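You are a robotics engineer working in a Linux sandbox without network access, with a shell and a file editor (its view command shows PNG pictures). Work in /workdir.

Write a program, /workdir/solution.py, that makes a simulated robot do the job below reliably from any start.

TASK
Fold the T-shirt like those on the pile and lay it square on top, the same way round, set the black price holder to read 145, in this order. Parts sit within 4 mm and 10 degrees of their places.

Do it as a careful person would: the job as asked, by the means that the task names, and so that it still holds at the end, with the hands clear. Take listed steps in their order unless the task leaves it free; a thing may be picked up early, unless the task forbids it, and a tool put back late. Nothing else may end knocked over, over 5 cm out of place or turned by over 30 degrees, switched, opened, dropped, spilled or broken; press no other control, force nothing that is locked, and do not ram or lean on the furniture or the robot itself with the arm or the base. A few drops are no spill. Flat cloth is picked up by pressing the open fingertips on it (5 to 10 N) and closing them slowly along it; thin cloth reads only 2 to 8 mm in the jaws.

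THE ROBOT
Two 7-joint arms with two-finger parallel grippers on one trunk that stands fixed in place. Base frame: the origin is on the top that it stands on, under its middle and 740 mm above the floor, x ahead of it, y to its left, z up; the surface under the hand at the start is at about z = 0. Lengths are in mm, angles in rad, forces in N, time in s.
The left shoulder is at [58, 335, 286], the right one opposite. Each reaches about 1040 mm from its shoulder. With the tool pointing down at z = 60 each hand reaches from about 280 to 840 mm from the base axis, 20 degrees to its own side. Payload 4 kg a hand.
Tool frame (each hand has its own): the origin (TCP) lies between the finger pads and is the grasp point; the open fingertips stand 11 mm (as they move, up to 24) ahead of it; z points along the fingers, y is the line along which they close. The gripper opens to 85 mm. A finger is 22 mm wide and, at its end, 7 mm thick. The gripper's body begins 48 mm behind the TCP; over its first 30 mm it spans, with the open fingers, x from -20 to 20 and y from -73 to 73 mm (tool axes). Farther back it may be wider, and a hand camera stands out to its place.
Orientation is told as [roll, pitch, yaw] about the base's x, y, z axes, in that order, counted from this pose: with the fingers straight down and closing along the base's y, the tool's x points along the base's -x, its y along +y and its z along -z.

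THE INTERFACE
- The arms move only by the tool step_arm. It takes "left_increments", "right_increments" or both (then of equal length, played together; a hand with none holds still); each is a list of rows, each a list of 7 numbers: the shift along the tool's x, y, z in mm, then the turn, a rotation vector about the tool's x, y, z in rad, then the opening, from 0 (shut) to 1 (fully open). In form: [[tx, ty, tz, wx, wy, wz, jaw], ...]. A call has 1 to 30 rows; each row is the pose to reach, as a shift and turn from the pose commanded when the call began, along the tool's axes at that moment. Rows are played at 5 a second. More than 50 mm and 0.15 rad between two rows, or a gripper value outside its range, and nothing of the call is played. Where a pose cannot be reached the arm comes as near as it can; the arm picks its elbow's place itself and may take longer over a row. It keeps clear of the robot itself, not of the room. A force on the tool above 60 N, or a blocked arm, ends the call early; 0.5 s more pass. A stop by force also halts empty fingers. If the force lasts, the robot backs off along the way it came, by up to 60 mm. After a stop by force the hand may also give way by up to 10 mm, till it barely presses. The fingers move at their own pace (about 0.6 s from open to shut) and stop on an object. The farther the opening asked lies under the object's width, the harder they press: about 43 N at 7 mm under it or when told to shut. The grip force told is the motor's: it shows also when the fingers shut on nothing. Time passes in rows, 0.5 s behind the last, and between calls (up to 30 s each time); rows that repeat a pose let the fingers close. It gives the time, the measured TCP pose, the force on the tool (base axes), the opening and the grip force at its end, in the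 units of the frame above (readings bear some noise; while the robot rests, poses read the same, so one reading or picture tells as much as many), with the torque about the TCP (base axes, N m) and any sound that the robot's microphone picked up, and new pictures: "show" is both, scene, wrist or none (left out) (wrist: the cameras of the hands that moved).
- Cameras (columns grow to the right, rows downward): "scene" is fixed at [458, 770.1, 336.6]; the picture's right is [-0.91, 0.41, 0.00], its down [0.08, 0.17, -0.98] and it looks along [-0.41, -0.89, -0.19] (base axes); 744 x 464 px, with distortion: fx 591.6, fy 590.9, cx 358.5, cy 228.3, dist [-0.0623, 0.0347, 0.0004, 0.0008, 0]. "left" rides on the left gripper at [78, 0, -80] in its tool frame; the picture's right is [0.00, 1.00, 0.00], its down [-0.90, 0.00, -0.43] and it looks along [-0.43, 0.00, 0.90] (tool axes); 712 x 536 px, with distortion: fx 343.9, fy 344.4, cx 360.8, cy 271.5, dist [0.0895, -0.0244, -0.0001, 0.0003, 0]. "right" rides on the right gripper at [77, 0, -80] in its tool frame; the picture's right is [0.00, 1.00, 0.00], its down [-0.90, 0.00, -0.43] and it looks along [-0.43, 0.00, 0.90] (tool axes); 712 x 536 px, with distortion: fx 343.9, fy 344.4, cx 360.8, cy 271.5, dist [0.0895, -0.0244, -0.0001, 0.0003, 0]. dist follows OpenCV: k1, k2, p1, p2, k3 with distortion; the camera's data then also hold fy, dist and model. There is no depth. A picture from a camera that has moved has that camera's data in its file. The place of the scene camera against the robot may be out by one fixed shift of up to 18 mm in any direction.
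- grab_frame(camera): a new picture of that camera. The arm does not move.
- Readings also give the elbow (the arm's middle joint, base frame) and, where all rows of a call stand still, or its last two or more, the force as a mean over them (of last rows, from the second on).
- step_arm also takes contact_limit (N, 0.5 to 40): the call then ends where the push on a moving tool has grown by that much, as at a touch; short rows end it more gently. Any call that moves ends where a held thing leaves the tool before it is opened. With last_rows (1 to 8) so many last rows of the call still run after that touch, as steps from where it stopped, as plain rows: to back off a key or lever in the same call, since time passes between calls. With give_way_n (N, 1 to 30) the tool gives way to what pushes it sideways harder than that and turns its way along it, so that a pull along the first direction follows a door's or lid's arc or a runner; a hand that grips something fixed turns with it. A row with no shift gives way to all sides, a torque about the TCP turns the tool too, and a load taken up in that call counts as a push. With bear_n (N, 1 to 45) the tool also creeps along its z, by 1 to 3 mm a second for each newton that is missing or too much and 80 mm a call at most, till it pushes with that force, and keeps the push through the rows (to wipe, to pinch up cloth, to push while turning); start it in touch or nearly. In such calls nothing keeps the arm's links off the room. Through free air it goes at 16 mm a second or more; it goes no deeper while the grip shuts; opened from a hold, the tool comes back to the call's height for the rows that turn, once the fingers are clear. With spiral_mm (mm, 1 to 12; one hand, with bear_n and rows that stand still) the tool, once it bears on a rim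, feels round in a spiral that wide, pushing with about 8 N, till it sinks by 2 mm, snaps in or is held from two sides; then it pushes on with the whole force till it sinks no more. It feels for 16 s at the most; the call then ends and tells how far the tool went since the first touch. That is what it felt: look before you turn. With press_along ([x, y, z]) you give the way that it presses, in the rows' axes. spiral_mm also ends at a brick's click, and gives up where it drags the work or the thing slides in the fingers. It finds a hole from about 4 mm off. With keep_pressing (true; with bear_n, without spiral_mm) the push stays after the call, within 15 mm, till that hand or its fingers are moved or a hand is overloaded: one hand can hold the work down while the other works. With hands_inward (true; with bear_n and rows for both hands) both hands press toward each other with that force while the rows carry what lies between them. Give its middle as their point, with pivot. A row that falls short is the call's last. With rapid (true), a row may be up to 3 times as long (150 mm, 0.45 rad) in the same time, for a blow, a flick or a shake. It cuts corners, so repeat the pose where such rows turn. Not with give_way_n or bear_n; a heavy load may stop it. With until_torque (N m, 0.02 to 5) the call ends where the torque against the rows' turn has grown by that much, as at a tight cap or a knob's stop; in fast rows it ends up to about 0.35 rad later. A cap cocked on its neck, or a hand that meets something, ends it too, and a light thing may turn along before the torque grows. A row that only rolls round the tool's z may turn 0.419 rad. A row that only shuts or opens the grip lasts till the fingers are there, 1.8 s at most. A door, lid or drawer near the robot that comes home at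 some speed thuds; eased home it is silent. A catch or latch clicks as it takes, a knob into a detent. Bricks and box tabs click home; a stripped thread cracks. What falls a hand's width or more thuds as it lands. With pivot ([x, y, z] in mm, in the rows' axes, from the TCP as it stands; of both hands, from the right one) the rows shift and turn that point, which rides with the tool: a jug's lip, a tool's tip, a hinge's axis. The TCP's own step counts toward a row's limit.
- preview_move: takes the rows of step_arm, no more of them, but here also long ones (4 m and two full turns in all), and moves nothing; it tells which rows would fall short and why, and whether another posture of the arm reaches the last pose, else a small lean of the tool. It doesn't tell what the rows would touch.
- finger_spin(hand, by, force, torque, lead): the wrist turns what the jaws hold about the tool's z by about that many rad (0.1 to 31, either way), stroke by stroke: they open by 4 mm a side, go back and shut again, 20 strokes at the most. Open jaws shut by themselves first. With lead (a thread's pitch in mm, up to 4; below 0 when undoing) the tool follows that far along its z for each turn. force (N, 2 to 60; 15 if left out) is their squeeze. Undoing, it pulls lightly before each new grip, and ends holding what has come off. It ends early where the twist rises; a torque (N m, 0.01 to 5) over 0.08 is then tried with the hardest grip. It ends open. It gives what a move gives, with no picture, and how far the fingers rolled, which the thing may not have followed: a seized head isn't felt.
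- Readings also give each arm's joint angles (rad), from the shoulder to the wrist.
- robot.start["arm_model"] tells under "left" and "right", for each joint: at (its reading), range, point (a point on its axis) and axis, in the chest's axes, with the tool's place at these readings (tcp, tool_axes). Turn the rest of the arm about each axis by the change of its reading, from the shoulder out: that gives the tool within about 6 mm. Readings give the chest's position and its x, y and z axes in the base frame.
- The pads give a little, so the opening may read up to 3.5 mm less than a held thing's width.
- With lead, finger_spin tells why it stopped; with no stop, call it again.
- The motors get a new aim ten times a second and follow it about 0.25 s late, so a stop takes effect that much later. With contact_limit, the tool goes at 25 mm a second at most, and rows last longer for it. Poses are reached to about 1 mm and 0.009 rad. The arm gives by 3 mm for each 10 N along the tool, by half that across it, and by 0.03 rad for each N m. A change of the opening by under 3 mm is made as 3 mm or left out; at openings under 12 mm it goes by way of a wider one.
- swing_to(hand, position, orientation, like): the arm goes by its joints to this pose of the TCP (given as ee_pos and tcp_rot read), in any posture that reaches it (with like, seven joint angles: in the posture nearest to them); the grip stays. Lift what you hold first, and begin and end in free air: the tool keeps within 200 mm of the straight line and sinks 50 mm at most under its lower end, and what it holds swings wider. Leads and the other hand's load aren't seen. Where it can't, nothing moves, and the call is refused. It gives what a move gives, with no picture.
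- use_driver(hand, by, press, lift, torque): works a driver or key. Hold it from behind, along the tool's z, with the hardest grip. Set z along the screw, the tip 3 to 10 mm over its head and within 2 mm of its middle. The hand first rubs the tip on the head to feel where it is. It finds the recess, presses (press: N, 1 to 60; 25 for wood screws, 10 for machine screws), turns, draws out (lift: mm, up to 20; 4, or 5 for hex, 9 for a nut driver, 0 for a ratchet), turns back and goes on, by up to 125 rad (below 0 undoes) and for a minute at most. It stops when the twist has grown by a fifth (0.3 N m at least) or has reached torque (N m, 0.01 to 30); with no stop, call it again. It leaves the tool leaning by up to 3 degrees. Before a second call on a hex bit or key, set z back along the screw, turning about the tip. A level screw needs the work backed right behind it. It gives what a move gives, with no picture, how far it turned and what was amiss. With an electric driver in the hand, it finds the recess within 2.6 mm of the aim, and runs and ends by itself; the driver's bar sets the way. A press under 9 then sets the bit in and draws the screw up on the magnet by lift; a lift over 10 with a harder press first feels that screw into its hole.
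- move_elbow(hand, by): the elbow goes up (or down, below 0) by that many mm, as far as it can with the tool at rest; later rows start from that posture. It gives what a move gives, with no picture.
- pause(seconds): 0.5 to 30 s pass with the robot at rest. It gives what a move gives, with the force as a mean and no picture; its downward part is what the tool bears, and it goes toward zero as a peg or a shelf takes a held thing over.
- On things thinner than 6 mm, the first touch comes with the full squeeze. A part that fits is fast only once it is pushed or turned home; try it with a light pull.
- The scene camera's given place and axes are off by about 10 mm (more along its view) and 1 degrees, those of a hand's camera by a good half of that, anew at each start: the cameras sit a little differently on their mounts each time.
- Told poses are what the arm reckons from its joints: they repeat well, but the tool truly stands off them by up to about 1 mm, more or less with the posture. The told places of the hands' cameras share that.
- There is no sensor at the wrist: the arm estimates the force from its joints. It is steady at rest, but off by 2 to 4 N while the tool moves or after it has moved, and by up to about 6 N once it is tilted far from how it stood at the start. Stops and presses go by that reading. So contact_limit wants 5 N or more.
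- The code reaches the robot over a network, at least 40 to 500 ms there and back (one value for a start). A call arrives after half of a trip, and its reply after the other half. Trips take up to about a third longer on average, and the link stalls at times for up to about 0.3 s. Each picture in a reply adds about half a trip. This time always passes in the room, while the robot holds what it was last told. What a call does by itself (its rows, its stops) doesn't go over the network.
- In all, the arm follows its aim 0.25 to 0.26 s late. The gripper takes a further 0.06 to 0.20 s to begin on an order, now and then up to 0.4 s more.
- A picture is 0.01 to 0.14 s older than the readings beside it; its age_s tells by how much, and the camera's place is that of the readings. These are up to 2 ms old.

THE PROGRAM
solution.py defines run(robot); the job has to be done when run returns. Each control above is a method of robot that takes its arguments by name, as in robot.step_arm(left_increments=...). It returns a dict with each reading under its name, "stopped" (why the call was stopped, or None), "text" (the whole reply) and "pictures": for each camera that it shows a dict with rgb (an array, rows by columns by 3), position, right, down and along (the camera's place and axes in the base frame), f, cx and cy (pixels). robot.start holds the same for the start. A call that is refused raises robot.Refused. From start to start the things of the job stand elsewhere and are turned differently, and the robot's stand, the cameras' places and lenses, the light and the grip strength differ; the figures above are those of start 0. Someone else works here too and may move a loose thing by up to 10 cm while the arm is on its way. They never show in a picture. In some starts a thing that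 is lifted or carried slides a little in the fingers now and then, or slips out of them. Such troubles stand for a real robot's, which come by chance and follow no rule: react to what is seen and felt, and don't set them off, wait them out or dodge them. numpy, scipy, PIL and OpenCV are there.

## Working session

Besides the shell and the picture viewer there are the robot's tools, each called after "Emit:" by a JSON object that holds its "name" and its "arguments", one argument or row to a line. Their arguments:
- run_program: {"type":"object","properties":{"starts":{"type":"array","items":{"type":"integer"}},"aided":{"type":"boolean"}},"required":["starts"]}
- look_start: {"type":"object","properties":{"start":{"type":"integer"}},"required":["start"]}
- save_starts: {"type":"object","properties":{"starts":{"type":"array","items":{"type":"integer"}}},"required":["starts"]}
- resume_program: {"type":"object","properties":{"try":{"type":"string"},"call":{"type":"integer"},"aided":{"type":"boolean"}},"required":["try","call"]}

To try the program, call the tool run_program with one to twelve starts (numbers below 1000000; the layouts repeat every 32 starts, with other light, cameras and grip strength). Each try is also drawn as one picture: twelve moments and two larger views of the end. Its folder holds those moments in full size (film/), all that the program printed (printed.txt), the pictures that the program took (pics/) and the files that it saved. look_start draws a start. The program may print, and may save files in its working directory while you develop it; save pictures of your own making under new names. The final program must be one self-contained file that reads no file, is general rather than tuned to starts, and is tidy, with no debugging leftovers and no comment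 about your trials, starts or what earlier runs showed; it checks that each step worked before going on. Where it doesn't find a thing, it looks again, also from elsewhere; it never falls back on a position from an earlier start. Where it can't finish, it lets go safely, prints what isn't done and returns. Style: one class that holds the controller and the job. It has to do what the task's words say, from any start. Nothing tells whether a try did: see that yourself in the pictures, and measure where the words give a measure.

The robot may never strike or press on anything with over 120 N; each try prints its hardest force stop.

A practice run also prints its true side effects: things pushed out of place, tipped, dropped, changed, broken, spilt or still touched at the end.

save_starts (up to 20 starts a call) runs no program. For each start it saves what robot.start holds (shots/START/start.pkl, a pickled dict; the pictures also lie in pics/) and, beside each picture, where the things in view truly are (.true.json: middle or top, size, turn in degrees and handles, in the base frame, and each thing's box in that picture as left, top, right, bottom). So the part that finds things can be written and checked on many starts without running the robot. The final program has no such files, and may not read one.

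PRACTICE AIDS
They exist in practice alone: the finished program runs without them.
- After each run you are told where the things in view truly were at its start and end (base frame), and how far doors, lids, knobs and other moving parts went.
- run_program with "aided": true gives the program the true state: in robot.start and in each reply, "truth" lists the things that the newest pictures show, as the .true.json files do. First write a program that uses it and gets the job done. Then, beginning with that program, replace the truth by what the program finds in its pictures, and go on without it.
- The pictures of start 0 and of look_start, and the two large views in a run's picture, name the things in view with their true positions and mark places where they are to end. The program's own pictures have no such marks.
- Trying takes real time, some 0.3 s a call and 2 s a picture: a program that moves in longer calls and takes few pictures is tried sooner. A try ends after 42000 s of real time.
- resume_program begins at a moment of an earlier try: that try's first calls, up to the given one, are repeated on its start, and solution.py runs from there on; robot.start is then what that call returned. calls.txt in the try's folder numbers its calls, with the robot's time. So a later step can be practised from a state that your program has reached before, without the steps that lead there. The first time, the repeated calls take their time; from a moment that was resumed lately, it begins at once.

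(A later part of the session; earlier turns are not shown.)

```bash
cd /workdir && sed -n 420,720p dev/job.py
```

```text
    def stretch(self, most=570):
        """Draws the hands apart till the cloth is taut."""
        out = np.r_[unit(self.pose("left")[:3] - self.pose("right")[:3]) * (most - self.span()) / 2, 0, 0, 0]
        self.move({h: self.pose(h) + SIDE[h] * out for h in HANDS}, speed=60, contact_limit=5)
        return self.holds(HANDS)

    def lay(self, end, back, turn, drop):
        """Lays hanging cloth that long so that it trails from the hands at end along back, and lets go."""
        span = self.span() - 12
        steps = zip((1, 0.85, 0.6, 0.4, 0.2, 0), (1, 0.68, 0.42, 0.27, 0.13, 0), (0, 0, 0.3, 0.7, 1, 1))
        held = self.carry(joined(*[self.pair(end + way * back, turn, span - gather * max(span - 340, 0), 14 + height * (drop + 20))
                                   for way, height, gather in steps]))
        self.put_down()
        return held

    def trail(self, hand, low):
        """Wishes that hang the shirt from one hand and draw it out over the table; the way to its far end."""
        start, end = np.array([520, self.lane - 80 * SIDE[hand]]), np.array([220, self.lane + 160 * SIDE[hand]])
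        return [aim([400, self.lane], 400), aim(start, 590), aim(start + 0.15 * (end - start), 0.6 * 590 + 0.4 * low), aim(end, low)], unit(start - end)

    def hang_out(self, mask):
        """Hangs the shirt by one end, then by its lowest point, and lays it down held by the two farthest corners."""
        middle = GRID[mask].mean(0)
        grips = [self.corner(mask, way) for way in heading(np.arange(0, 6.28, 0.4))]
        grip = max(grips, key=lambda g: np.linalg.norm(g[0] - middle) - self.clearance(g[0]) - 3 * self.plan_pick({"right": g}, {"right": []})[1])
        for hand, low in (("right", 200), ("left", 280)):
            wishes, back = self.trail(hand, low)
            wishes = [aim(grip[0], 70), *wishes]
            if not self.pick({hand: grip}, {hand: wishes}, 0.5):
                return False
            self.drop([OTHER[hand]])
            self.stand_by(OTHER[hand])
            if not self.carry({hand: wishes}):
                return False
            shots = [shot for x, y in ((380, 130), (520, 40)) for shot in self.glance({OTHER[hand]: (x, y)})]
            mask = self.find_shirt(shots)[0]
            if not mask.any():
                return False
            grip = self.corner(mask, back)
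            note("trail", self.find_shirt(shots), [grip])
        if not self.pick({"right": grip}, {"right": [aim([400, self.lane - 200], 300)]}, 0.5):
            return False
        return self.spread(np.array([200, self.lane]), 310)

    def spread(self, end, drop, turn=0.0, back=None):
        """Lifts what both hands hold, draws it taut and lays it down."""
        if not self.carry(self.hoist({h: self.pose(h) for h in HANDS}, turn, drop + 45)) or not self.stretch():
            return False
        note("SPAN", self.span())
        return self.lay(end, np.array([min(drop + 80, 650 - end[0]), 0]) if back is None else back, turn, drop)

    def respread(self, grips, end, drop, turn=0.0, back=None):
        return self.pick(grips, self.hoist({h: np.r_[g[0], 0] for h, g in grips.items()}, turn, drop + 45)) and self.spread(end, drop, turn, back)

    def spread_by_apex(self, mask):
        """Lays the shirt down anew by the corner that hung lowest and the nearer of the two that were held."""
        apex = self.corner(mask, heading(0.0))
        ends = {h: self.corner(mask, unit([-1, SIDE[h]])) for h in HANDS}
        hand = min(HANDS, key=lambda h: abs(np.linalg.norm(ends[h][0] - apex[0]) - 280))
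        grips = {hand: ends[hand], OTHER[hand]: apex}
        note("apex", None, grips.values())
        return self.respread(grips, np.array([175, self.lane - 25 * SIDE[hand]]), 420)

    def spread_by_hem(self, corners, face_up):
        """Lays the shirt face down by its hem. Where the hands would cross, it first gets a quarter turn."""
        grips = dict(zip(HANDS, corners[::-1] if face_up else corners))
        turn = wrap(bearing(grips["left"][0] - grips["right"][0]) - np.pi / 2)
        note("hem", None, corners)
        if abs(turn) > 1.85:
            quarter, end = -np.sign(turn) * np.pi / 2, np.array([375, self.lane + 80])
            if not self.respread({h: grips[OTHER[h]] for h in HANDS}, end, 412, quarter, np.array([0, -200])):
                return False
            mask = self.look()[0]
            ways = {h: -SIDE[h] * across(heading(quarter)) for h in HANDS}
            grips = {h: self.corner(mask, unit(way + [0, 1]), end + 150 * way + [0, 15]) for h, way in ways.items()}
            note("quarter", None, grips.values())
        return self.respread(grips, np.array([self.hem_x + 28, self.lane]), 412)

    def lay_out(self):
        """Gets the shirt to lie flat on its face, with the collar away from the robot. Gives its place and outline."""
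        spreads = 0
        for _ in range(9):
            mask, colours = self.look()
            place, corners = self.find_hem(mask)
            face_up = self.shows_print(mask, colours)
            note("state", (place, corners is not None, face_up, self.flatness(mask, place)))
            if corners and not face_up and abs(place[2]) < 0.2 and min(self.flatness(mask, place)) > 0.85:
                return place, mask
            if corners:
                spreads = int(self.spread_by_hem(corners, face_up))
            elif 0 < spreads < 3:
                spreads = (spreads + 1) * self.spread_by_apex(mask)
            else:
                spreads = int(self.hang_out(mask))
            self.put_down()
        return None

    def fold_over(self, moves, opening=0.35):
        """Takes each hand's point of the cloth's edge in an arc to its goal, and lays it down there at a height."""
        grips, arcs = {}, {}
        for hand, (start, goal, z) in moves.items():
            way, height = unit(goal - start), 14 + 0.31 * np.linalg.norm(goal - start)
            grips[hand] = start, way
            arcs[hand] = [aim(start + share * (goal - start), rise * height + share * z * (1 - rise), lean=-lean * way)
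                          for share, rise, lean in ((0.15, 0.7, 0), (0.5, 1, 0), (0.85, 0.7, 0.3), (1, 0, 0.4))]
        held = self.pick(grips, arcs, opening) and self.carry(arcs, speed=150)
        self.grip(moves, opening)
        self.carry({h: [aim(self.pose(h)[:2] + 20 * way, self.pose(h)[2] + 80, lean=-0.4 * way)] for h, (_, way) in grips.items()})
        return held

    def fold_side(self, mask, place, side):
        """Folds in what lies beyond the crease on one side, by the hem's corner and by the sleeve."""
        points = local(GRID[mask], place) * [1, side]
        hem = np.percentile(points[:, 0], 1)
        moves = {}
        for hand, (first, last), z in (("left", (hem + 22, hem + 40), 14), ("right", (290, 375), 22)):
            part = points[(points[:, 0] > first) & (points[:, 0] < last)]
            x, y = part[part[:, 1] > part[:, 1].max() - 12].mean(0)[0], part[:, 1].max() - 11
            moves[hand] = (*placed([[x, side * y], [x, side * (2 * CREASE - y)]], place), z)
        note("grips", None, [(a, unit(b - a)) for a, b, _ in moves.values()])
        return self.fold_over(moves)

    def fold_shoulders(self, mask, place):
        """Draws the strip out by its shoulders and lays them back over the hem."""
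        points = local(GRID[mask], place)
        grips = {}
        for hand in HANDS:
            y = SIDE[hand] * 70
            grips[hand] = placed([points[abs(points[:, 1] - y) < 8, 0].max() - 12, y], place), -heading(place[2])
        note("grips", None, grips.values())
        track = ((405, 70, 0), (445, 170, 0), (470, 205, 0), (370, 205, 0), (265, 170, 0.15), (180, 100, 0.35), (122, 26, 0.5))
        wishes = {h: [aim(placed([x, SIDE[h] * 71], place), z, lean=lean * heading(place[2])) for x, z, lean in track] for h in HANDS}
        held = self.pick(grips, wishes) and self.carry(wishes, speed=150)
        self.grip(HANDS, 0.4)
        self.carry({h: [aim(self.pose(h)[:2] - 20 * heading(place[2]), self.pose(h)[2] + 80, lean=0.4 * heading(place[2]))] for h in HANDS})
        return held

    # ------------------------------------------------------------------ seeing

    def picture(self, hand):
        shot = self.call("grab_frame", camera=hand)["pictures"][hand]
        return {**self.mounted(shot, self.mount[hand]), "open": self.jaw[hand] > 0.9}

    def view(self, hand, target, yaw, distance, lean=0.0):
        """Pictures of a point with the camera on the side yaw: one, or none where the arm can't."""
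        steps = np.array([0, -0.2, 0.2, -0.4, 0.4])
        poses = np.array(list(itertools.product([0], [0], [0], wrap(yaw) + np.array([0, -2, 2]) * np.pi, lean + steps, steps)))
        poses[:, :3] = target - axes(poses) @ (CAMERA + distance * SIGHT)
        strain = self.strain_of(hand, poses)
        best = np.argmin(strain + 10 * np.hypot(poses[:, 4] - lean, poses[:, 5]))
        if strain[best] > 5:
            return []
        self.travel({hand: poses[best]})
        return [self.picture(hand)]

    @staticmethod
    def mounted(shot, fix):
        """The picture with its camera shifted and turned on its mount by fix."""
        frame = np.array([shot["right"], shot["down"], shot["along"]])
        right, down, along = Rotation.from_rotvec(fix[3:] / 400).as_matrix() @ frame
        return {**shot, "position": shot["position"] + fix[:3] @ frame, "right": right, "down": down, "along": along}

    @staticmethod
    def project(shot, points):
        off = np.asarray(points, float) - shot["position"]
        depth = np.maximum(off @ shot["along"], 1e-3)
        x, y = np.clip(off @ shot["right"] / depth, -1.6, 1.6), np.clip(off @ shot["down"] / depth, -1.6, 1.6)
        k1, k2, p1, p2, k3 = shot["dist"]
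        r = np.minimum(x * x + y * y, 2.0)
        gain = 1 + r * (k1 + r * (k2 + r * k3))
        return np.stack([shot["cx"] + shot["f"] * (x * gain + 2 * p1 * x * y + p2 * (r + 2 * x * x)),
                         shot["cy"] + shot["fy"] * (y * gain + p1 * (r + 2 * y * y) + 2 * p2 * x * y)], -1)

    @staticmethod
    def rays(shot, pixels):
        lens = np.array([[shot["f"], 0, shot["cx"]], [0, shot["fy"], shot["cy"]], [0, 0, 1]])
        flat = cv2.undistortPoints(np.array(pixels, float).reshape(-1, 1, 2), lens, np.array(shot["dist"], float))[:, 0]
        return flat[:, :1] * shot["right"] + flat[:, 1:] * shot["down"] + shot["along"]

    def ground(self, shot, pixels, z=0.0):
        rays = self.rays(shot, pixels)
        return shot["position"] + rays * ((z - shot["position"][2]) / rays[:, 2:])

    def sample(self, shot, points, image=None):
        """The picture's values at an array of points; nan outside of it and behind the fingers."""
        image = shot["rgb"] if image is None else image
        u, v = np.moveaxis(self.project(shot, points).astype(np.float32), -1, 0)
        values = cv2.remap(image, u, v, cv2.INTER_LINEAR).astype(np.float32)
        hidden = (v > 335) & (abs(u - shot["cx"]) > 100) if shot.get("open", True) else v > 295
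        values[hidden | (u < 1) | (u > image.shape[1] - 2) | (v < 1) | (v > image.shape[0] - 2)] = np.nan
        return values

    def overhead(self, shots, z, grid=GRID):
        """A map of the plane at height z: the median of the pictures, black where none shows it."""
        stack = np.sort([self.sample(shot, raised(grid, z)) for shot in shots], 0)
        count = np.isfinite(stack).sum(0, keepdims=True)
        return np.nan_to_num(np.take_along_axis(stack, np.maximum(count - 1, 0) // 2, 0) + np.take_along_axis(stack, count // 2, 0))[0] / 2

    def matches(self, shots, reach):
        """Pixels at which pairs of pictures show the same spot of the table's plane."""
        step, size = 1.5, 18
        middle = np.mean([shot["position"][:2] for shot in shots], 0)
        grid = raised(np.stack(np.meshgrid(*[np.arange(m - 360, m + 360, step) for m in middle], indexing="ij"), -1), 0.0)
        edge, maps, found = size + reach, [], []
        for shot in shots:
            flat = self.sample(shot, grid, np.log(cv2.GaussianBlur(shot["rgb"].astype(np.float32).mean(2), (0, 0), 0.7) + 12))
            seen = cv2.erode(np.isfinite(flat).astype(np.uint8), np.ones((41, 41)))
            flat = np.nan_to_num(flat, nan=np.nanmean(flat))
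            detail = cv2.GaussianBlur(flat, (0, 0), 0.8) - cv2.GaussianBlur(flat, (0, 0), 4)
            maps.append((np.tanh(detail / 0.02), np.pad(seen[edge:-edge - 1, edge:-edge - 1], (edge, edge + 1))))
        for i, j in itertools.combinations(range(len(shots)), 2):
            (first, seen), (second, also_seen) = maps[i], maps[j]
            spots, pairs = cv2.goodFeaturesToTrack(first, 120, 0.02, 14, mask=seen & also_seen, blockSize=15), []
            for x, y in [] if spots is None else spots[:, 0].astype(int):
                score = cv2.matchTemplate(second[y - edge:y + edge + 1, x - edge:x + edge + 1],
                                          first[y - size:y + size + 1, x - size:x + size + 1], cv2.TM_CCOEFF_NORMED)
                _, best, _, (u, v) = cv2.minMaxLoc(score)
                if best > 0.55 and 0 < min(u, v) and max(u, v) < 2 * reach:
                    w = score[v - 1:v + 2, u - 1:u + 2].astype(float)
                    twist = (w[0, 0] + w[2, 2] - w[0, 2] - w[2, 0]) / 4
                    curve = np.array([[w[:, 1] @ [1, -2, 1], twist], [twist, w[1] @ [1, -2, 1]]])
                    if np.linalg.eigvalsh(curve)[1] < -0.008:
                        peak = np.array([v, u]) - reach - np.linalg.solve(curve, [w[2, 1] - w[0, 1], w[1, 2] - w[1, 0]]) / 2
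                        pairs.append((grid[y, x], grid[y, x] + np.r_[peak * step, 0]))
            if pairs:
                found.append((i, j, *(self.project(shots[k], spots) for k, spots in zip((i, j), zip(*pairs)))))
        return found

    def calibrate(self, shots):
        """Finds how a hand's camera sits on its mount, from the grain of the table in several of its pictures."""
        fix = np.zeros(6)
        for reach, scales in ((24, (8, 3, 1.5)), (5, (1, 0.6))):
            matches = self.matches([self.mounted(shot, fix) for shot in shots], reach)

            def misses(trial):
                moved = [self.mounted(shot, trial) for shot in shots]
                return np.concatenate([self.ground(moved[i], a) - self.ground(moved[j], b) for i, j, a, b in matches])[:, :2]

            for scale in np.repeat(scales, 4) if matches else ():
                miss = misses(fix)
                slope = np.stack([misses(fix + step) - miss for step in np.eye(6)], -1).reshape(-1, 6)
                weighted = slope.T * np.repeat((1 + (miss ** 2).sum(1) / scale ** 2) ** -2, 2)
                fix = fix - np.linalg.solve(weighted @ slope + 0.05 * np.eye(6), weighted @ miss.ravel() + 0.05 * fix)
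        return fix

    def survey(self):
        """Pictures of the whole table from both hands, with which their cameras are calibrated."""
        shots = {h: [] for h in HANDS}
        self.mount = {h: np.zeros(6) for h in HANDS}
        for poses in zip(*SURVEY.values()):
            self.travel({h: np.r_[pose, 1.0] for h, pose in zip(SURVEY, poses)})
            for hand in HANDS:
                shots[hand].append(self.picture(hand))
        self.mount = {h: self.calibrate(shots[h]) for h in HANDS}
        return [self.mounted(shot, self.mount[h]) for h in HANDS for shot in shots[h]]

    @staticmethod
    def search(score, mean, spread, rounds=10, count=300):
        """Maximises score, which rates rows of numbers, by drawing ever nearer round the best."""
        random = np.random.default_rng(0)
        mean, shape = np.array(mean, float), np.diag(np.array(spread, float))
        for _ in range(rounds):
            trials = mean + random.standard_normal((count, len(mean))) @ shape
            best = trials[np.argsort(-score(trials))[:count // 10]]
            mean, shape = best.mean(0), np.linalg.cholesky(0.75 * np.cov(best.T) + 0.25 * shape.T @ shape).T
        return mean, score(mean[None])[0]

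    def fit_edges(self, shots, edges, place, spread):
        """The place near the given one at which a thing's edges lie best on those in the pictures, and how well."""
        counts = [max(2, int(np.linalg.norm(b - a) / 7)) for a, b in edges]
        points = np.concatenate([np.linspace(a, b, count + 2)[1:-1] for (a, b), count in zip(edges, counts)])
        along = np.repeat(unit(edges[:, 1] - edges[:, 0]), counts, 0)
        for blur, share in ((2.0, 1.0), (0.7, 0.3)):
            views, turn = [], frames(place)
            for shot in shots:
                image = cv2.GaussianBlur(np.log(cv2.GaussianBlur(shot["rgb"].astype(np.float32), (0, 0), 0.5) + 12), (0, 0), blur)
                dv, du = np.gradient(image, axis=(0, 1))
                u, v = across(unit(self.project(shot, place[:3] + (points + along) @ turn.T) - self.project(shot, place[:3] + points @ turn.T))).T
                views.append((shot, blur * np.stack([du * du, 2 * du * dv, dv * dv], -1).sum(2), np.c_[u * u, u * v, v * v]))

            def score(places):
                where = places[:, None, :3] + points @ frames(places).swapaxes(1, 2)
                step = np.sqrt(np.maximum(np.nan_to_num([(self.sample(shot, where, image) * way).sum(-1) for shot, image, way in views]), 0))
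                return (step / (step + 0.12)).mean((0, 2))

            place, quality = self.search(score, place, share * np.array(spread))
        return place, quality

    @staticmethod
    def bar(angle, hx, hy, cell, y=0.0, hole=None):
        """A kernel that averages a map over a turned rectangle, or over a frame round a hole."""
        size = int(np.hypot(hx, hy + abs(y)) / cell) + 2
        grid = cell * (np.moveaxis(np.indices((2 * size + 1,) * 2), 0, -1) - size)
        off = abs(np.stack([grid @ heading(angle), grid @ across(heading(angle)) - y], -1))
        outer, inner = (np.clip((half - off) / cell + 0.5, 0, 1).prod(-1) for half in ([hx, hy], hole or [-cell, -cell]))
        return ((outer - inner) / (outer - inner).sum()).astype(np.float32)

    def rectangles(self, inside, outside, hx, hy, rim=12):
        """For each cell of GRID, the best score and turn of a rectangle rated by two maps: in it and round it."""
        angles = np.arange(0, np.pi, 0.08)
```

```bash
cd /workdir && sed -n 720,1010p dev/job.py
```

```text
        angles = np.arange(0, np.pi, 0.08)
        scores = np.array([cv2.filter2D(inside.astype(np.float32), -1, self.bar(a, hx - 4, hy - 4, CELL))
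                           + cv2.filter2D(outside.astype(np.float32), -1, self.bar(a, hx + 4 + rim, hy + 4 + rim, CELL, hole=[hx + 4, hy + 4]))
                           for a in angles])
        return scores.max(0), angles[scores.argmax(0)]

    def off_robot(self):
        feet = np.array([*(s[:2] for s in self.shoulder.values()), self.boxes["stand"][:2]])
        return np.linalg.norm(GRID[:, :, None] - feet, axis=-1).min(-1) > 90

    # ------------------------------------------------------------------ seeing the shirts

    def find_pile(self, shots):
        """The place of the pile, turned toward the collar, which lies away from the print; and how well it fits."""
        blue = is_blue(self.overhead(shots, PILE_TOP))
        filled = sum(patches(cv2.morphologyEx(blue.astype(np.uint8), cv2.MORPH_CLOSE, np.ones((7, 7))), 5000), np.zeros(blue.shape))
        score, angle = self.rectangles(filled, -filled, *FOLDED)
        best = np.unravel_index(score.argmax(), score.shape)
        near = np.linalg.norm(GRID - GRID[best], axis=-1) < 190
        points, inside = GRID[near][::3], 2 * filled[near][::3] - 1

        def overlap(places):
            return np.array([np.clip((FOLDED - abs(local(points, p))).min(-1) / 6 + 0.5, 0, 1) @ inside for p in places])

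        place = self.search(overlap, np.r_[GRID[best], angle[best]], [3, 3, 0.04], 5, 60)[0]
        within = local(GRID, place)
        if within[~blue & (abs(within) < FOLDED - 14).all(-1), 0].sum() > 0:
            place[2] += np.pi
        return np.r_[place[:2], wrap(place[2])], score[best]

    def find_edge(self, shots, y):
        """The x at which the table ends ahead of the robot, near this y."""
        strip = self.overhead(shots, 0.0)[:, abs(GRID[0, :, 1] - y) < 130]
        tint = np.log((strip[..., 0] + 8) / (strip[..., 2] + 8))
        wood = np.median(tint[(GRID[:, 0, 0] > 130) & (GRID[:, 0, 0] < 500)][tint[(GRID[:, 0, 0] > 130) & (GRID[:, 0, 0] < 500)] > 0])
        like = (abs(tint - wood) < 0.3 * wood) | is_blue(strip)
        return GRID[np.cumsum((like.mean(1) - 0.5) * (GRID[:, 0, 0] > 200)).argmax(), 0, 0]

    def find_shirt(self, shots):
        """The cells of GRID that the loose shirt covers in all pictures, and their colours."""
        x, y, turn, hx, hy, top = self.boxes["pile"]
        corners = placed(ring(hx - 6, hy - 6, 0)[:, 0], np.array([x, y, turn]))
        votes, views = [], []
        for shot in shots:
            hull = cv2.convexHull(self.project(shot, raised(corners, top)).astype(np.int32))
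            image = np.dstack([shot["rgb"], cv2.fillConvexPoly(np.zeros(shot["rgb"].shape[:2], np.uint8), hull, 255)])
            view = self.sample(shot, raised(GRID, 6.0), image)
            view[view[..., 3] > 0] = np.nan
            views.append(view[..., :3])
            votes.append(np.where(np.isnan(view[..., 0]), 0, 2 * is_blue(view[..., :3]) - 1))
        mask = (np.sum(votes, 0) > 0) & ((abs(local(GRID, np.array([x, y, turn]))) - [hx, hy]).max(-1) > -10)
        found = patches(cv2.morphologyEx(mask.astype(np.uint8), cv2.MORPH_CLOSE, np.ones((3, 3))), 2500)
        return (found[0] if found else mask & False), np.array(views)

    def glance(self, spots):
        """Pictures of the lane from above, for each hand from an x and a distance to its side."""
        self.travel({h: np.array([x, self.lane + y * SIDE[h], 400, SIDE[h] * np.pi / 2, -0.12, 0, 1]) for h, (x, y) in spots.items()})
        return [self.picture(h) for h in spots]

    def look(self):
        found = self.find_shirt(self.glance({h: (370, 130) for h in HANDS}))
        note("look", found)
        return found

    @staticmethod
    def shape(points):
        """1 at the points that lie on the flat shirt, else 0."""
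        drawn = cv2.fillPoly(np.zeros((600, 600), np.uint8), [(SHIRT + [100, 300]).astype(np.int32)[:, ::-1]], 1)
        index = np.clip(points + [100, 300], 0, 599).astype(int)
        return drawn[index[..., 0], index[..., 1]]

    def find_hem(self, mask):
        """The place of the flat shirt that covers the cloth best, and grips at its hem's corners if both lie open."""
        def weight(points):
            hem = np.clip(1 - points[..., 0] / 120, 0, 1) * (0.5 + abs(points[..., 1]) / 153)
            rim = (points[..., 0] > -25) & (points[..., 0] < 170) & (abs(points[..., 1]) < 178)
            return np.where(self.shape(points), 1 + hem, -2.0 * rim).astype(np.float32)

        coarse, cells = mask[::4, ::4].astype(np.float32), 4 * CELL * (np.moveaxis(np.indices((81, 81)), 0, -1) - 40)
        angles = np.arange(0, 2 * np.pi, 0.1)
        scores = np.array([cv2.filter2D(coarse, -1, weight(local(cells, np.array([0, 0, a])) + [200, 0]), borderType=cv2.BORDER_CONSTANT) for a in angles])
        best = np.unravel_index(scores.argmax(), scores.shape)
        points = GRID[::2, ::2][mask[::2, ::2]]
        place = self.search(lambda places: np.array([weight(local(points, np.r_[p[:2], p[2]]) + [200, 0]).sum() for p in places]),
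                            np.r_[GRID[::4, ::4][best[1:]], angles[best[0]]], [4, 4, 0.04], 4, 60)[0]
        place = np.r_[placed([-200, 0], place), wrap(place[2])]
        wanted = placed([[0, 153], [0, -153]], place)
        corners = [self.corner(mask, heading(place[2] + side * 0.75 * np.pi), near) for side, near in zip((1, -1), wanted)]
        body = mask[(abs(local(GRID, place) - [120, 0]) < [110, 140]).all(-1)].mean()
        off = max(np.linalg.norm(point - near) for (point, _), near in zip(corners, wanted))
        note("hemfit", (round(body, 2), round(off), mask.sum() * 4 / 125000), place)
        return place, corners if off < 62 and body > 0.88 else None

    def find_middle(self, mask, place):
        """The place of the flat shirt by its sides and shoulders, however its sleeves and hem lie."""
        points = GRID[::2, ::2][np.linalg.norm(GRID[::2, ::2] - placed([200, 0], place), axis=-1) < 300]
        covered = mask[::2, ::2][np.linalg.norm(GRID[::2, ::2] - placed([200, 0], place), axis=-1) < 300]
        x, y = local(points, place).T
        weight = (2.0 * covered - 1) * (x > 50) * ((abs(y) < 125) | (x < 225))
        best = self.search(lambda places: np.array([weight @ self.shape(local(points, p) + [200, 0]) for p in places]),
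                           np.r_[placed([200, 0], place), place[2]], [8, 6, 0.04], 6, 60)[0]
        return np.r_[placed([-200, 0], best), best[2]]

    def flatness(self, mask, place):
        """Shares of the flat shirt's outline that are filled: each sleeve and shoulder, the collar and the body."""
        points = local(GRID, place)
        inside, x, y = self.shape(points) > 0, points[..., 0], points[..., 1]
        parts = [y > 165, y < -165, (x > 345) & (y > 60), (x > 345) & (y < -60), (x > 345) & (abs(y) < 60), x < 250]
        return np.array([mask[inside & part].mean() for part in parts]) + [0.4, 0.4, 0.25, 0.25, 0.2, -0.1]

    @staticmethod
    def shows_print(mask, colours):
        inner = cv2.erode(mask.astype(np.uint8), np.ones((9, 9))) > 0
        light = np.fmin.reduce(colours[:, inner, 0] / (colours[:, inner, 2] + 10))
        return (light > 0.85).sum() * CELL ** 2 > 500

    def corner(self, mask, way, near=None, inset=16):
        """A grip at the cloth's farthest point in a direction: a point just inside of it, and the way in."""
        points = GRID[mask & (GRID[..., 0] < self.edge - 6)]
        if near is not None:
            points = points[np.linalg.norm(points - near, axis=1) < np.linalg.norm(points - near, axis=1).min() + 70]
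        end = points[(points @ way).argmax()]
        points = points[np.linalg.norm(points - end, axis=1) < 50]
        inward = unit(points.mean(0) - end)
        depth = points @ inward
        return points[depth < depth.min() + 2 * inset].mean(0) * 0.5 + (end + inset * inward) * 0.5, inward

    def choose_lane(self, y):
        """The y, near the given one, at which the flat shirt keeps clearest of the other things."""
        outline = np.concatenate([np.linspace(a, b, 6) for a, b in zip(SHIRT, SHIRT[1:])] + [[[x, y] for x in (380, 420) for y in (-235, 235)]])
        options = y + np.arange(-120, 121, 5)
        points = outline + np.c_[np.full(len(options), self.hem_x), options][:, None]
        gaps = np.min([(abs(local(points, np.array(box[:3]))) - box[3:5]).max(-1) for box in self.boxes.values()], 0)
        return options[np.exp(-gaps / 20).sum(1).argmin()]

    # ------------------------------------------------------------------ the price

    def find_holder(self, shots):
        """The rough place of the holder: a colourless bar on the warm colours of the table and boards."""
        image = self.overhead(shots, 14.0)
        warmth = (image[..., 0] - image[..., 2]) / (image.sum(-1) + 20)
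        warmth /= np.median(warmth[image.sum(-1) > 60])
        grey = np.clip(1.6 - 2 * abs(warmth), 0, 1) * image.any(-1) * self.off_robot()
        score, angle = self.rectangles(grey, np.clip(2 * warmth - 0.6, 0, 1), 78, 25)
        best = np.unravel_index(score.argmax(), score.shape)
        return np.r_[GRID[best], 31, angle[best], 0, 0], score[best]

    def find_boards(self, shots, near):
        """Places of brown boards of the size that the tiles stand on, the likeliest first."""
        image = self.overhead(shots, 5.0)
        red = np.log((image[..., 0] + 8) / (image[..., 1] + 8))
        brown = np.clip((red - np.median(red[image.sum(-1) > 60])) / 0.06 - 0.7, 0, 1)
        score, angle = self.rectangles(brown, -brown, 85, 100)
        score -= np.linalg.norm(GRID - near[:2], axis=-1) / 1000
        boards = []
        for _ in range(3):
            best = np.unravel_index(score.argmax(), score.shape)
            boards.append(np.r_[GRID[best], 6, angle[best], 0, 0])
            score[np.linalg.norm(GRID - GRID[best], axis=-1) < 150] = -9
        return boards

    def find_tiles(self, shots, near):
        """Places of upright tiles: outlines at the height of their tops that all pictures show alike."""
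        steps, angles = np.arange(-140, 140, 1.0), np.arange(0, np.pi, 0.13)
        grid = np.stack(np.meshgrid(near[0] + steps, near[1] + steps, indexing="ij"), -1)
        slopes = np.array([np.gradient(cv2.GaussianBlur(np.log(self.sample(shot, raised(grid, TILE_TOP)) + 12), (0, 0), 0.8), axis=(0, 1)) for shot in shots])
        seen, scores = np.isfinite(slopes).all((1, 4)).sum(0), []
        for angle in angles:
            total = 0
            for way, hx, hy, y, weight in ((angle + np.pi / 2, 0.5, 15, 3, 1.0), (angle, 0.5, 2, 18, 0.5)):
                step = np.nan_to_num(np.linalg.norm(np.tensordot(heading(way), slopes, (0, 1)), axis=-1))
                step = ((step / (step + 0.08)).sum(0) / (seen + 1)).astype(np.float32)
                total += weight * np.minimum(*(cv2.filter2D(step, -1, self.bar(way + np.pi / 2, hy, hx, 1.0, side)) for side in (y, -y)))
            scores.append(total)
        score, angle = np.max(scores, 0), angles[np.argmax(scores, 0)]
        places = []
        for _ in range(len(PRICE) + 4):
            best = np.unravel_index(score.argmax(), score.shape)
            places.append(self.fit_edges(shots, TILE, np.r_[grid[best], TILE_TOP, angle[best], 0, 0], [2, 2, 0.5, 0.05, 0.001, 0.001])[0])
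            score[np.linalg.norm(grid - grid[best], axis=-1) < 25] = -9
        return places

    def face(self, shots, place):
        """The front of a tile as the pictures show it: 1 on the tile's colour, less on ink."""
        x, z = np.meshgrid(np.arange(-15, 15, 0.5), np.arange(-3, -40, -0.5))
        turn, faces, weights = frames(place), [], []
        for shot in shots:
            grey = self.sample(shot, place[:3] + np.stack([x, 0 * x - 3, z], -1) @ turn.T).sum(-1) + 10
            slant = unit(shot["position"] - place[:3]) @ -turn[:, 1]
            if slant > 0.15 and np.isfinite(grey).all():
                faces.append(np.minimum(grey / np.percentile(grey, 70), 1))
                weights.append(slant ** 2)
        return np.average(faces, 0, weights).astype(np.float32) if faces else np.ones(x.shape, np.float32)

    @staticmethod
    def likeness(face, digit):
        """How well (up to 1) a tile's front shows this digit, upright."""
        if face.std() < 0.06:
            return 0.0
        drawn = cv2.putText(np.zeros((200, 200), np.uint8), digit, (40, 160), cv2.FONT_HERSHEY_SIMPLEX, 5.5, 255, 28)
        x, y, width, height = cv2.boundingRect(drawn)
        scores = []
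        for tall, wide in itertools.product((48, 54, 60), (0.55, 0.65, 0.8)):
            ink = cv2.resize(drawn[y:y + height, x:x + width], (int(wide * tall * width / height), tall), interpolation=cv2.INTER_AREA)
            ink = np.pad(ink, ((3, 3), ((48 - ink.shape[1]) // 2,) * 2)).astype(np.float32)
            scores.append(cv2.matchTemplate(np.pad(1 - face, ((4, 0), (0, 0))), ink, cv2.TM_CCOEFF_NORMED).max())
        return max(scores)

    def read_tiles(self, shots, places):
        """Each digit of the price that the pictures show on a tile at one of the places, with that place."""
        found = {}
        for place in places:
            for turned in (place, place + [0, 0, 0, np.pi, 0, 0]):
                face = self.face(shots, turned)
                likeness, digit = max((self.likeness(face, digit), digit) for digit in PRICE)
                if likeness > found.get(digit, (0.6,))[0]:
                    found[digit] = likeness, turned
        return {digit: place for digit, (_, place) in found.items()}

    def hand_for(self, point):
        return min(HANDS, key=lambda h: abs(np.linalg.norm(point[:2] - self.shoulder[h][:2]) - 430))

    def views(self, target, yaws, distance, lean=0.0):
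        """Pictures of a point from several sides, by the hand that it suits best."""
        hand = self.hand_for(target)
        self.stand_by(OTHER[hand])
        ahead = bearing(target - self.shoulder[hand])
        yaws = sorted(wrap(np.array(yaws) - ahead) + ahead, key=lambda yaw: yaw * np.sign(ahead - self.pose(hand)[3] + 1e-6))
        return [shot for yaw in yaws for shot in self.view(hand, target, yaw, distance, lean)]

    def stand_by(self, hand):
        pose = np.r_[self.shoulder[hand][:2] + [330, SIDE[hand] * 150], 330, 0, 0, 0]
        if np.linalg.norm(self.pose(hand)[:3] - pose[:3]) > 20:
            self.travel({hand: pose})

    def locate_holder(self, rough):
        shots = self.views(rough[:3], rough[3] + np.pi * np.array([0, 0.5, 1, 1.5]), 190)
        return self.fit_edges(shots, HOLDER, rough, [3, 3, 2, 0.04, 0.03, 0.05])

    def locate_tiles(self, boards):
        for board in boards:
            shots = self.views(board[:3] + 30 * UP, board[3] + np.pi * np.array([0, 0.5, 1, 1.5]), 270, -0.15)
            tiles = self.read_tiles(shots, self.find_tiles(shots, board))
            if tiles:
                return tiles
        return {}

    def seat(self, holder, digit):
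        """The place of a digit's tile when it is in the holder."""
        return np.r_[holder[:3] + frames(holder) @ [PITCH * (PRICE.index(digit) - 1), 0, TILE_HEIGHT - SLOT_DEPTH], holder[3:]]

    @staticmethod
    def holding(place, yaw, lean):
        """The pose of a hand that holds a tile at a place by its faces, with this yaw and lean against it."""
        turn = frames(place)
        return as_pose(place[:3] - TILE_GRIP * turn[:, 2], turn @ axes([0, 0, 0, yaw, lean, 0]), place[3] + yaw)

    def choose_hold(self, tile, seat):
        """The hand, yaw and lean with which a tile is best taken from its place to its seat."""
        options = []
        for hand, yaw, lean in itertools.product(HANDS, np.pi * np.arange(-2, 3), np.arange(-0.6, 0.61, 0.1)):
            poses = np.array([self.holding(tile, yaw, lean), self.holding(seat, yaw, lean)])
            poses = np.r_[poses, poses + [0, 0, 70, 0, 0, 0]]
            roll = self.posture(hand, poses)[5]
            options.append((self.strain_of(hand, poses).max() + 20 * abs(lean) + abs(roll).max() + 50 * (hand != self.hand_for(tile)), hand, yaw, lean))
        return min(options)[1:]

    def insert(self, tile, holder, digit):
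        seat = self.seat(holder, digit)
        hand, yaw, lean = self.choose_hold(tile, seat)
        print("hold", hand, yaw, lean)
        take, put = self.holding(tile, yaw, lean), self.holding(seat, yaw, lean)
        up, out = np.r_[UP, 0, 0, 0], np.r_[frames(seat)[:, 2], 0, 0, 0]
        self.travel({hand: np.r_[take + 70 * up, 0.3]})
        self.picture(hand)
        self.move({hand: take + 25 * up})
        self.move({hand: take}, speed=80)
        self.grip([hand], 0.0)
        self.move({hand: take + 20 * up}, speed=50)
        self.move({hand: take + 80 * up}, {hand: put + 75 * up})
        self.picture(hand)
        self.move({hand: put + (SLOT_DEPTH + 8) * out})
        self.move({hand: put + (SLOT_DEPTH + 4) * out})
        self.picture(hand)
        self.move({hand: put - 3 * out}, speed=20, contact_limit=6)
        print("short", digit, (self.pose(hand) - put)[:3] @ frames(seat))
        self.picture(hand)
        self.grip([hand], 0.25)
        self.move({hand: put + 70 * out})
```

```bash
cd /workdir && cat dev/rig.py dev/exp.py solution.py snaps.py pics.py summ.sh; ls runs | tr '\n' ' '
```

```text
"""dev harness: logging, pickled pictures, resume support"""
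import numpy as np, cv2, os, time, pickle, json, builtins, sys
import job
from job import *
np.set_printoptions(suppress=True,linewidth=200,precision=2)
def log(*a,**k):
    with open('log.txt','a') as f: builtins.print(*a,file=f)
job.print=log
def start_no():
    return int(os.getcwd().split('start')[-1].split('_')[0])
class Dev(Job):
    def __init__(s,robot):
        resumed='arm_model' not in robot.start
        if resumed:
            st=pickle.load(open('/workdir/shots/1/start.pkl','rb'))
            robot.start['arm_model']=st['arm_model']; robot.start.setdefault('chest position',st['chest position'])
        s.n=0; s.quiet=False; s.t0=time.time()
        Job.__init__(s,robot)
        if resumed: s.jaw={h:(0. if s.now[h+'_grasp_force']>5 else min(1,s.now[h+'_finger_gap']/85)) for h in HANDS}
    def call(s,name,**kw):
        t=time.time(); r=Job.call(s,name,**kw); s.n+=1
        if r.get('truth'): s.truth=r['truth']
        for cam,c in (r.get('pictures') or {}).items():
            pickle.dump((c,r.get('truth'),{k:v for k,v in s.now.items() if k not in('pictures','truth','text')}),open(f'm{s.n:03d}_{cam}.pkl','wb'))
        if s.quiet: return r
        extra=[l for l in r['text'].split('\n') if not any(l.startswith(k) for k in('clock','left_','right_','chest','left joints','right joints'))]
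        hs=[h for h in HANDS if h+'_increments' in kw or kw.get('hand')==h]
        log(f"[{s.n}] {name[:4]} t={r.get('clock')} T={time.time()-s.t0:.0f}",*(f"{h[0]}{s.pose(h)[:3].round().astype(int).tolist()}{s.pose(h)[3:].round(2).tolist()} F{np.round(s.now[h+'_contact_force']).astype(int).tolist()} g{s.now[h+'_finger_gap']}".replace(' ','') for h in hs),r['stopped'] or '',' | '.join(extra)[:300] if name!='grab_frame' else kw['camera'])
        return r
def ortho(c,z=4,x0=50,x1=650,y0=-600,y1=250,s=1.):
    XX,YY=np.meshgrid(np.arange(x0,x1,s),np.arange(y0,y1,s),indexing='ij')
    uv=Job.project(c,np.stack([XX,YY,XX*0+z],-1)).astype(np.float32)
    return cv2.remap(c['rgb'],uv[...,0],uv[...,1],cv2.INTER_LINEAR)
def boxes_from(truth):
    B={}
    for i,t in enumerate(truth):
        if 'size' in t and t['name'] in('price holder','number tile','folded t-shirt','number board'):
            B[t['name']+str(i)]=(*t['centre'][:2],np.radians(t['yaw']),t['size'][0]/2,t['size'][1]/2,t['foot_top_z'][1] if t['name']!='number board' else 6)
    return B
def offline(s):
    from plotlay import things
    class R: pass
    r=R(); r.start=pickle.load(open(f'/workdir/shots/{s}/start.pkl','rb')); b=Job(r); b.boxes.update(boxes_from(things(s))); return b
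def show(pl):
    return f'cost {pl[0]:.1f} worst {pl[1]:.1f} '+' ; '.join(h[0]+' '+' '.join(str(w[h][3:].round(2).tolist()).replace(' ','') for w in pl[2]) for h in pl[2][0])
def look(b,name):
    b.travel({'right':np.array([330,-330,400,-1.57,0,0.15,1]),'left':np.array([400,100,360,-.5,0,0,1])})
    c=b.picture('right'); cv2.imwrite(name+'.png',ortho(c)[...,::-1]); own(b); return c
def own(b):
    for t in b.truth:
        if t['name']=='blue t-shirt': log('own',np.array(t['own_corners']).astype(int).tolist(),'neck',t['neck'],'open',t['lies_open'],'top',t['top_z'],'corners',np.array(t['corners']).astype(int).tolist()); return t
def fold(p,q,hgt,lead=.4,z0=0,z1=14):
    p,q=np.array(p,float),np.array(q,float); d=unit(q-p)
    return [aim(p,z0+75),aim(p,z0,free=(.05,.6,.05)),aim(p+(q-p)*.15,hgt*.7+z0),aim((p+q)/2,hgt+z0),aim(p+(q-p)*.85,hgt*.7+z1/2,lean=-d*lead*.7),aim(q,z1,lean=-d*lead),aim(q+d*20,z1+80,lean=-d*lead)]
def lookpile(b,name,c=(383,67)):
    b.travel({'left':np.array([c[0],c[1]-60,400,-1.57,0,0.15,1]),'right':np.array([400,-400,360,0,0,0,1])})
    c=b.picture('left'); cv2.imwrite(name+'.png',ortho(c,z=80,x0=150,x1=600,y0=-200,y1=330,s=.7)[...,::-1]); own(b); return c

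def setup(b,S=None):
    if S is None:
        S=b.survey(); pickle.dump((S,b.mount),open('survey.pkl','wb'))
    p,q=b.find_pile(S); b.pile=p; b.boxes['pile']=(*p,125,105,70)
    h,q=b.find_holder(S); b.boxes['holder']=(*h[[0,1,3]],78,25,35); B=b.find_boards(S,h)[0]; b.boxes['board']=(*B[[0,1,3]],75,100,66)
    m,v=b.find_shirt(S); c=GRID[m].mean(0); b.edge=b.find_edge(S,c[1]); b.hem_x=float(np.clip(b.edge-410,145,200)); b.lane=b.choose_lane(c[1])
    log('lane',b.lane,b.edge); return m
def resume_setup(b,run):
    S,b.mount=pickle.load(open(f'/workdir/runs/{run}_start{start_no()}/survey.pkl','rb')); pickle.dump((S,b.mount),open('survey.pkl','wb')); return setup(b,S)
def snap(b,name,mv,grips=()):
    m,v=mv; im=np.nan_to_num(np.nanmean(v,0)).astype(np.uint8)[...,::-1].copy(); P=lambda p:(int((p[1]+820)/2),int((p[0]+80)/2))
    cv2.drawContours(im,cv2.findContours(m.astype(np.uint8),0,1)[0],-1,(255,255,255),1)
    for p,n in grips: cv2.line(im,P(p-17*n),P(p+17*n),(0,0,255),2)
    t=[t for t in getattr(b,'truth',[]) if t['name']=='blue t-shirt']
    for k,c in enumerate(t[0]['own_corners'] if t else []): cv2.circle(im,P(c),3,[(0,255,255),(0,160,255),(255,0,255),(255,160,255)][k],-1)
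    cv2.putText(im,f'{start_no()} {name}',(130,62),0,.45,(255,255,255))
    b.snaps=getattr(b,'snaps',0)+1
    cv2.imwrite(f's{b.snaps:02d}.png',im[50:370,125:445]); pickle.dump((m,v.astype(np.float16)[:,40:400,100:480],t,name),open(f's{b.snaps:02d}.pkl','wb'))

import warnings; warnings.simplefilter('ignore')
CUR={}
def _note(kind,a=None,c=None):
    b=CUR.get('b')
    if kind in('pick','carry'):
        if a[1]>8 or kind=='pick': log(kind,show(a)[:260])
    elif kind in('look','trail'): snap(b,kind,a,c or ())
    elif kind in('apex','hem','quarter','grips'):
        log('DO',kind); f=f's{b.snaps:02d}.png'; im=cv2.imread(f); P=lambda p:(int((p[1]+820)/2)-125,int((p[0]+80)/2)-50)
        for p,n in c: cv2.line(im,P(p-17*n),P(p+17*n),(0,0,255),2)
        cv2.putText(im,kind,(100,12),0,.45,(255,255,0)); cv2.imwrite(f,im)
    elif kind=='hemfit':
        log('FIT',a)
        if b is not None and getattr(b,'snaps',0):
            f=f's{b.snaps:02d}.png'; im=cv2.imread(f); q=placed(SHIRT,c); cv2.polylines(im,[np.c_[(q[:,1]+820)/2-125,(q[:,0]+80)/2-50].astype(np.int32)],True,(0,255,0)); cv2.imwrite(f,im)
    else: log(kind.upper(),a)
job.note=_note
_init=Dev.__init__
def _i(s,robot): _init(s,robot); CUR['b']=s
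Dev.__init__=_i
from rig import *
def run(robot):
    b=Dev(robot); resume_setup(b,'033')
    m,_=b.look(); p,c=b.find_hem(m); p=b.find_middle(m,p); log(p); b.lane=p[1]
    for side in (1,-1):
        b.fold_side(m,p,side); m,_=b.look()
    b.fold_shoulders(m,p); b.look(); own(b)
import sys, importlib
sys.path.insert(0,'/workdir/dev')
def run(robot):
    import exp
    exp.run(robot)
import sys,glob,cv2,numpy as np
from tools_mont import mont
run=sys.argv[1]; cols=int(sys.argv[2]); w=int(sys.argv[3]); sel=sys.argv[4:]
D=sorted(glob.glob(f'/workdir/runs/{run}_start*'),key=lambda d:int(d.split('start')[-1])); ims=[]
for d in D:
    if sel and not sel[0].startswith('-') and d.split('start')[-1] not in sel: continue
    F=sorted(glob.glob(d+'/s[0-9]*.png'))
    if sel and sel[0].startswith('-'): n=-int(sel[0]); F=F[-n:]; ims+=[cv2.imread(f) for f in F]+[np.zeros((320,320,3),np.uint8)]*(n-len(F))
    else: ims+=[cv2.imread(f) for f in F]
mont(ims,'/workdir/view/a.jpg',cols,w)
import sys,glob,pickle,cv2
from tools_mont import mont
# pics.py RUNDIR n cols w [x,y,w,h]
F=sorted(glob.glob(f'/workdir/runs/{sys.argv[1]}*/m*.pkl'))[-int(sys.argv[2]):]; ims=[pickle.load(open(f,'rb'))[0]['rgb'][...,::-1] for f in F]
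if len(sys.argv)>5: x,y,w,h=map(int,sys.argv[5].split(',')); ims=[i[y:y+h,x:x+w] for i in ims]
mont(ims,'/workdir/view/b.jpg',int(sys.argv[3]),int(sys.argv[4])); print([f.split('/')[-1] for f in F])
#!/bin/bash
for d in $(ls -d /workdir/runs/$1_start* | sort -t t -k3 -n); do echo "== ${d##*start} $(grep -o 'T=[0-9]*' $d/log.txt | tail -1) $(grep -c 'out of reach' $d/log.txt)oor $(grep -cE 'left the|slipp|lost' $d/log.txt)slip" $(grep -E "^(${2:-DO|SPAN|RESULT})" $d/log.txt | sed -E 's/(\.[0-9]{2})[0-9]+/\1/g; s/np.float64//g' | tr '\n' ';'); grep -A12 Traceback $d/printed.txt | tail -4; done
002_start1 004_start13 005_start1 006_start13 007_start13 008_start13 008_start8 008_start9 009_start9 010_start9 011_start9 012_start9 013_start9 014_start9 015_start9 016_start9 017_start9 018_start9 019_start9 020_start9 021_start9 022_start9 023_start9 024_start9 025_start9 026_start9 027_start9 028_start0 028_start1 028_start10 028_start11 028_start12 028_start2 028_start4 028_start5 028_start6 028_start7 028_start8 028_start9 029_start5 030_start1 030_start13 030_start19 030_start21 030_start24 030_start3 031_start13 031_start2 031_start24 031_start4 031_start7 031_start9 032_start7 033_start13 033_start19 033_start2 033_start24 033_start4 033_start5 033_start7 033_start9 034_start9 
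```

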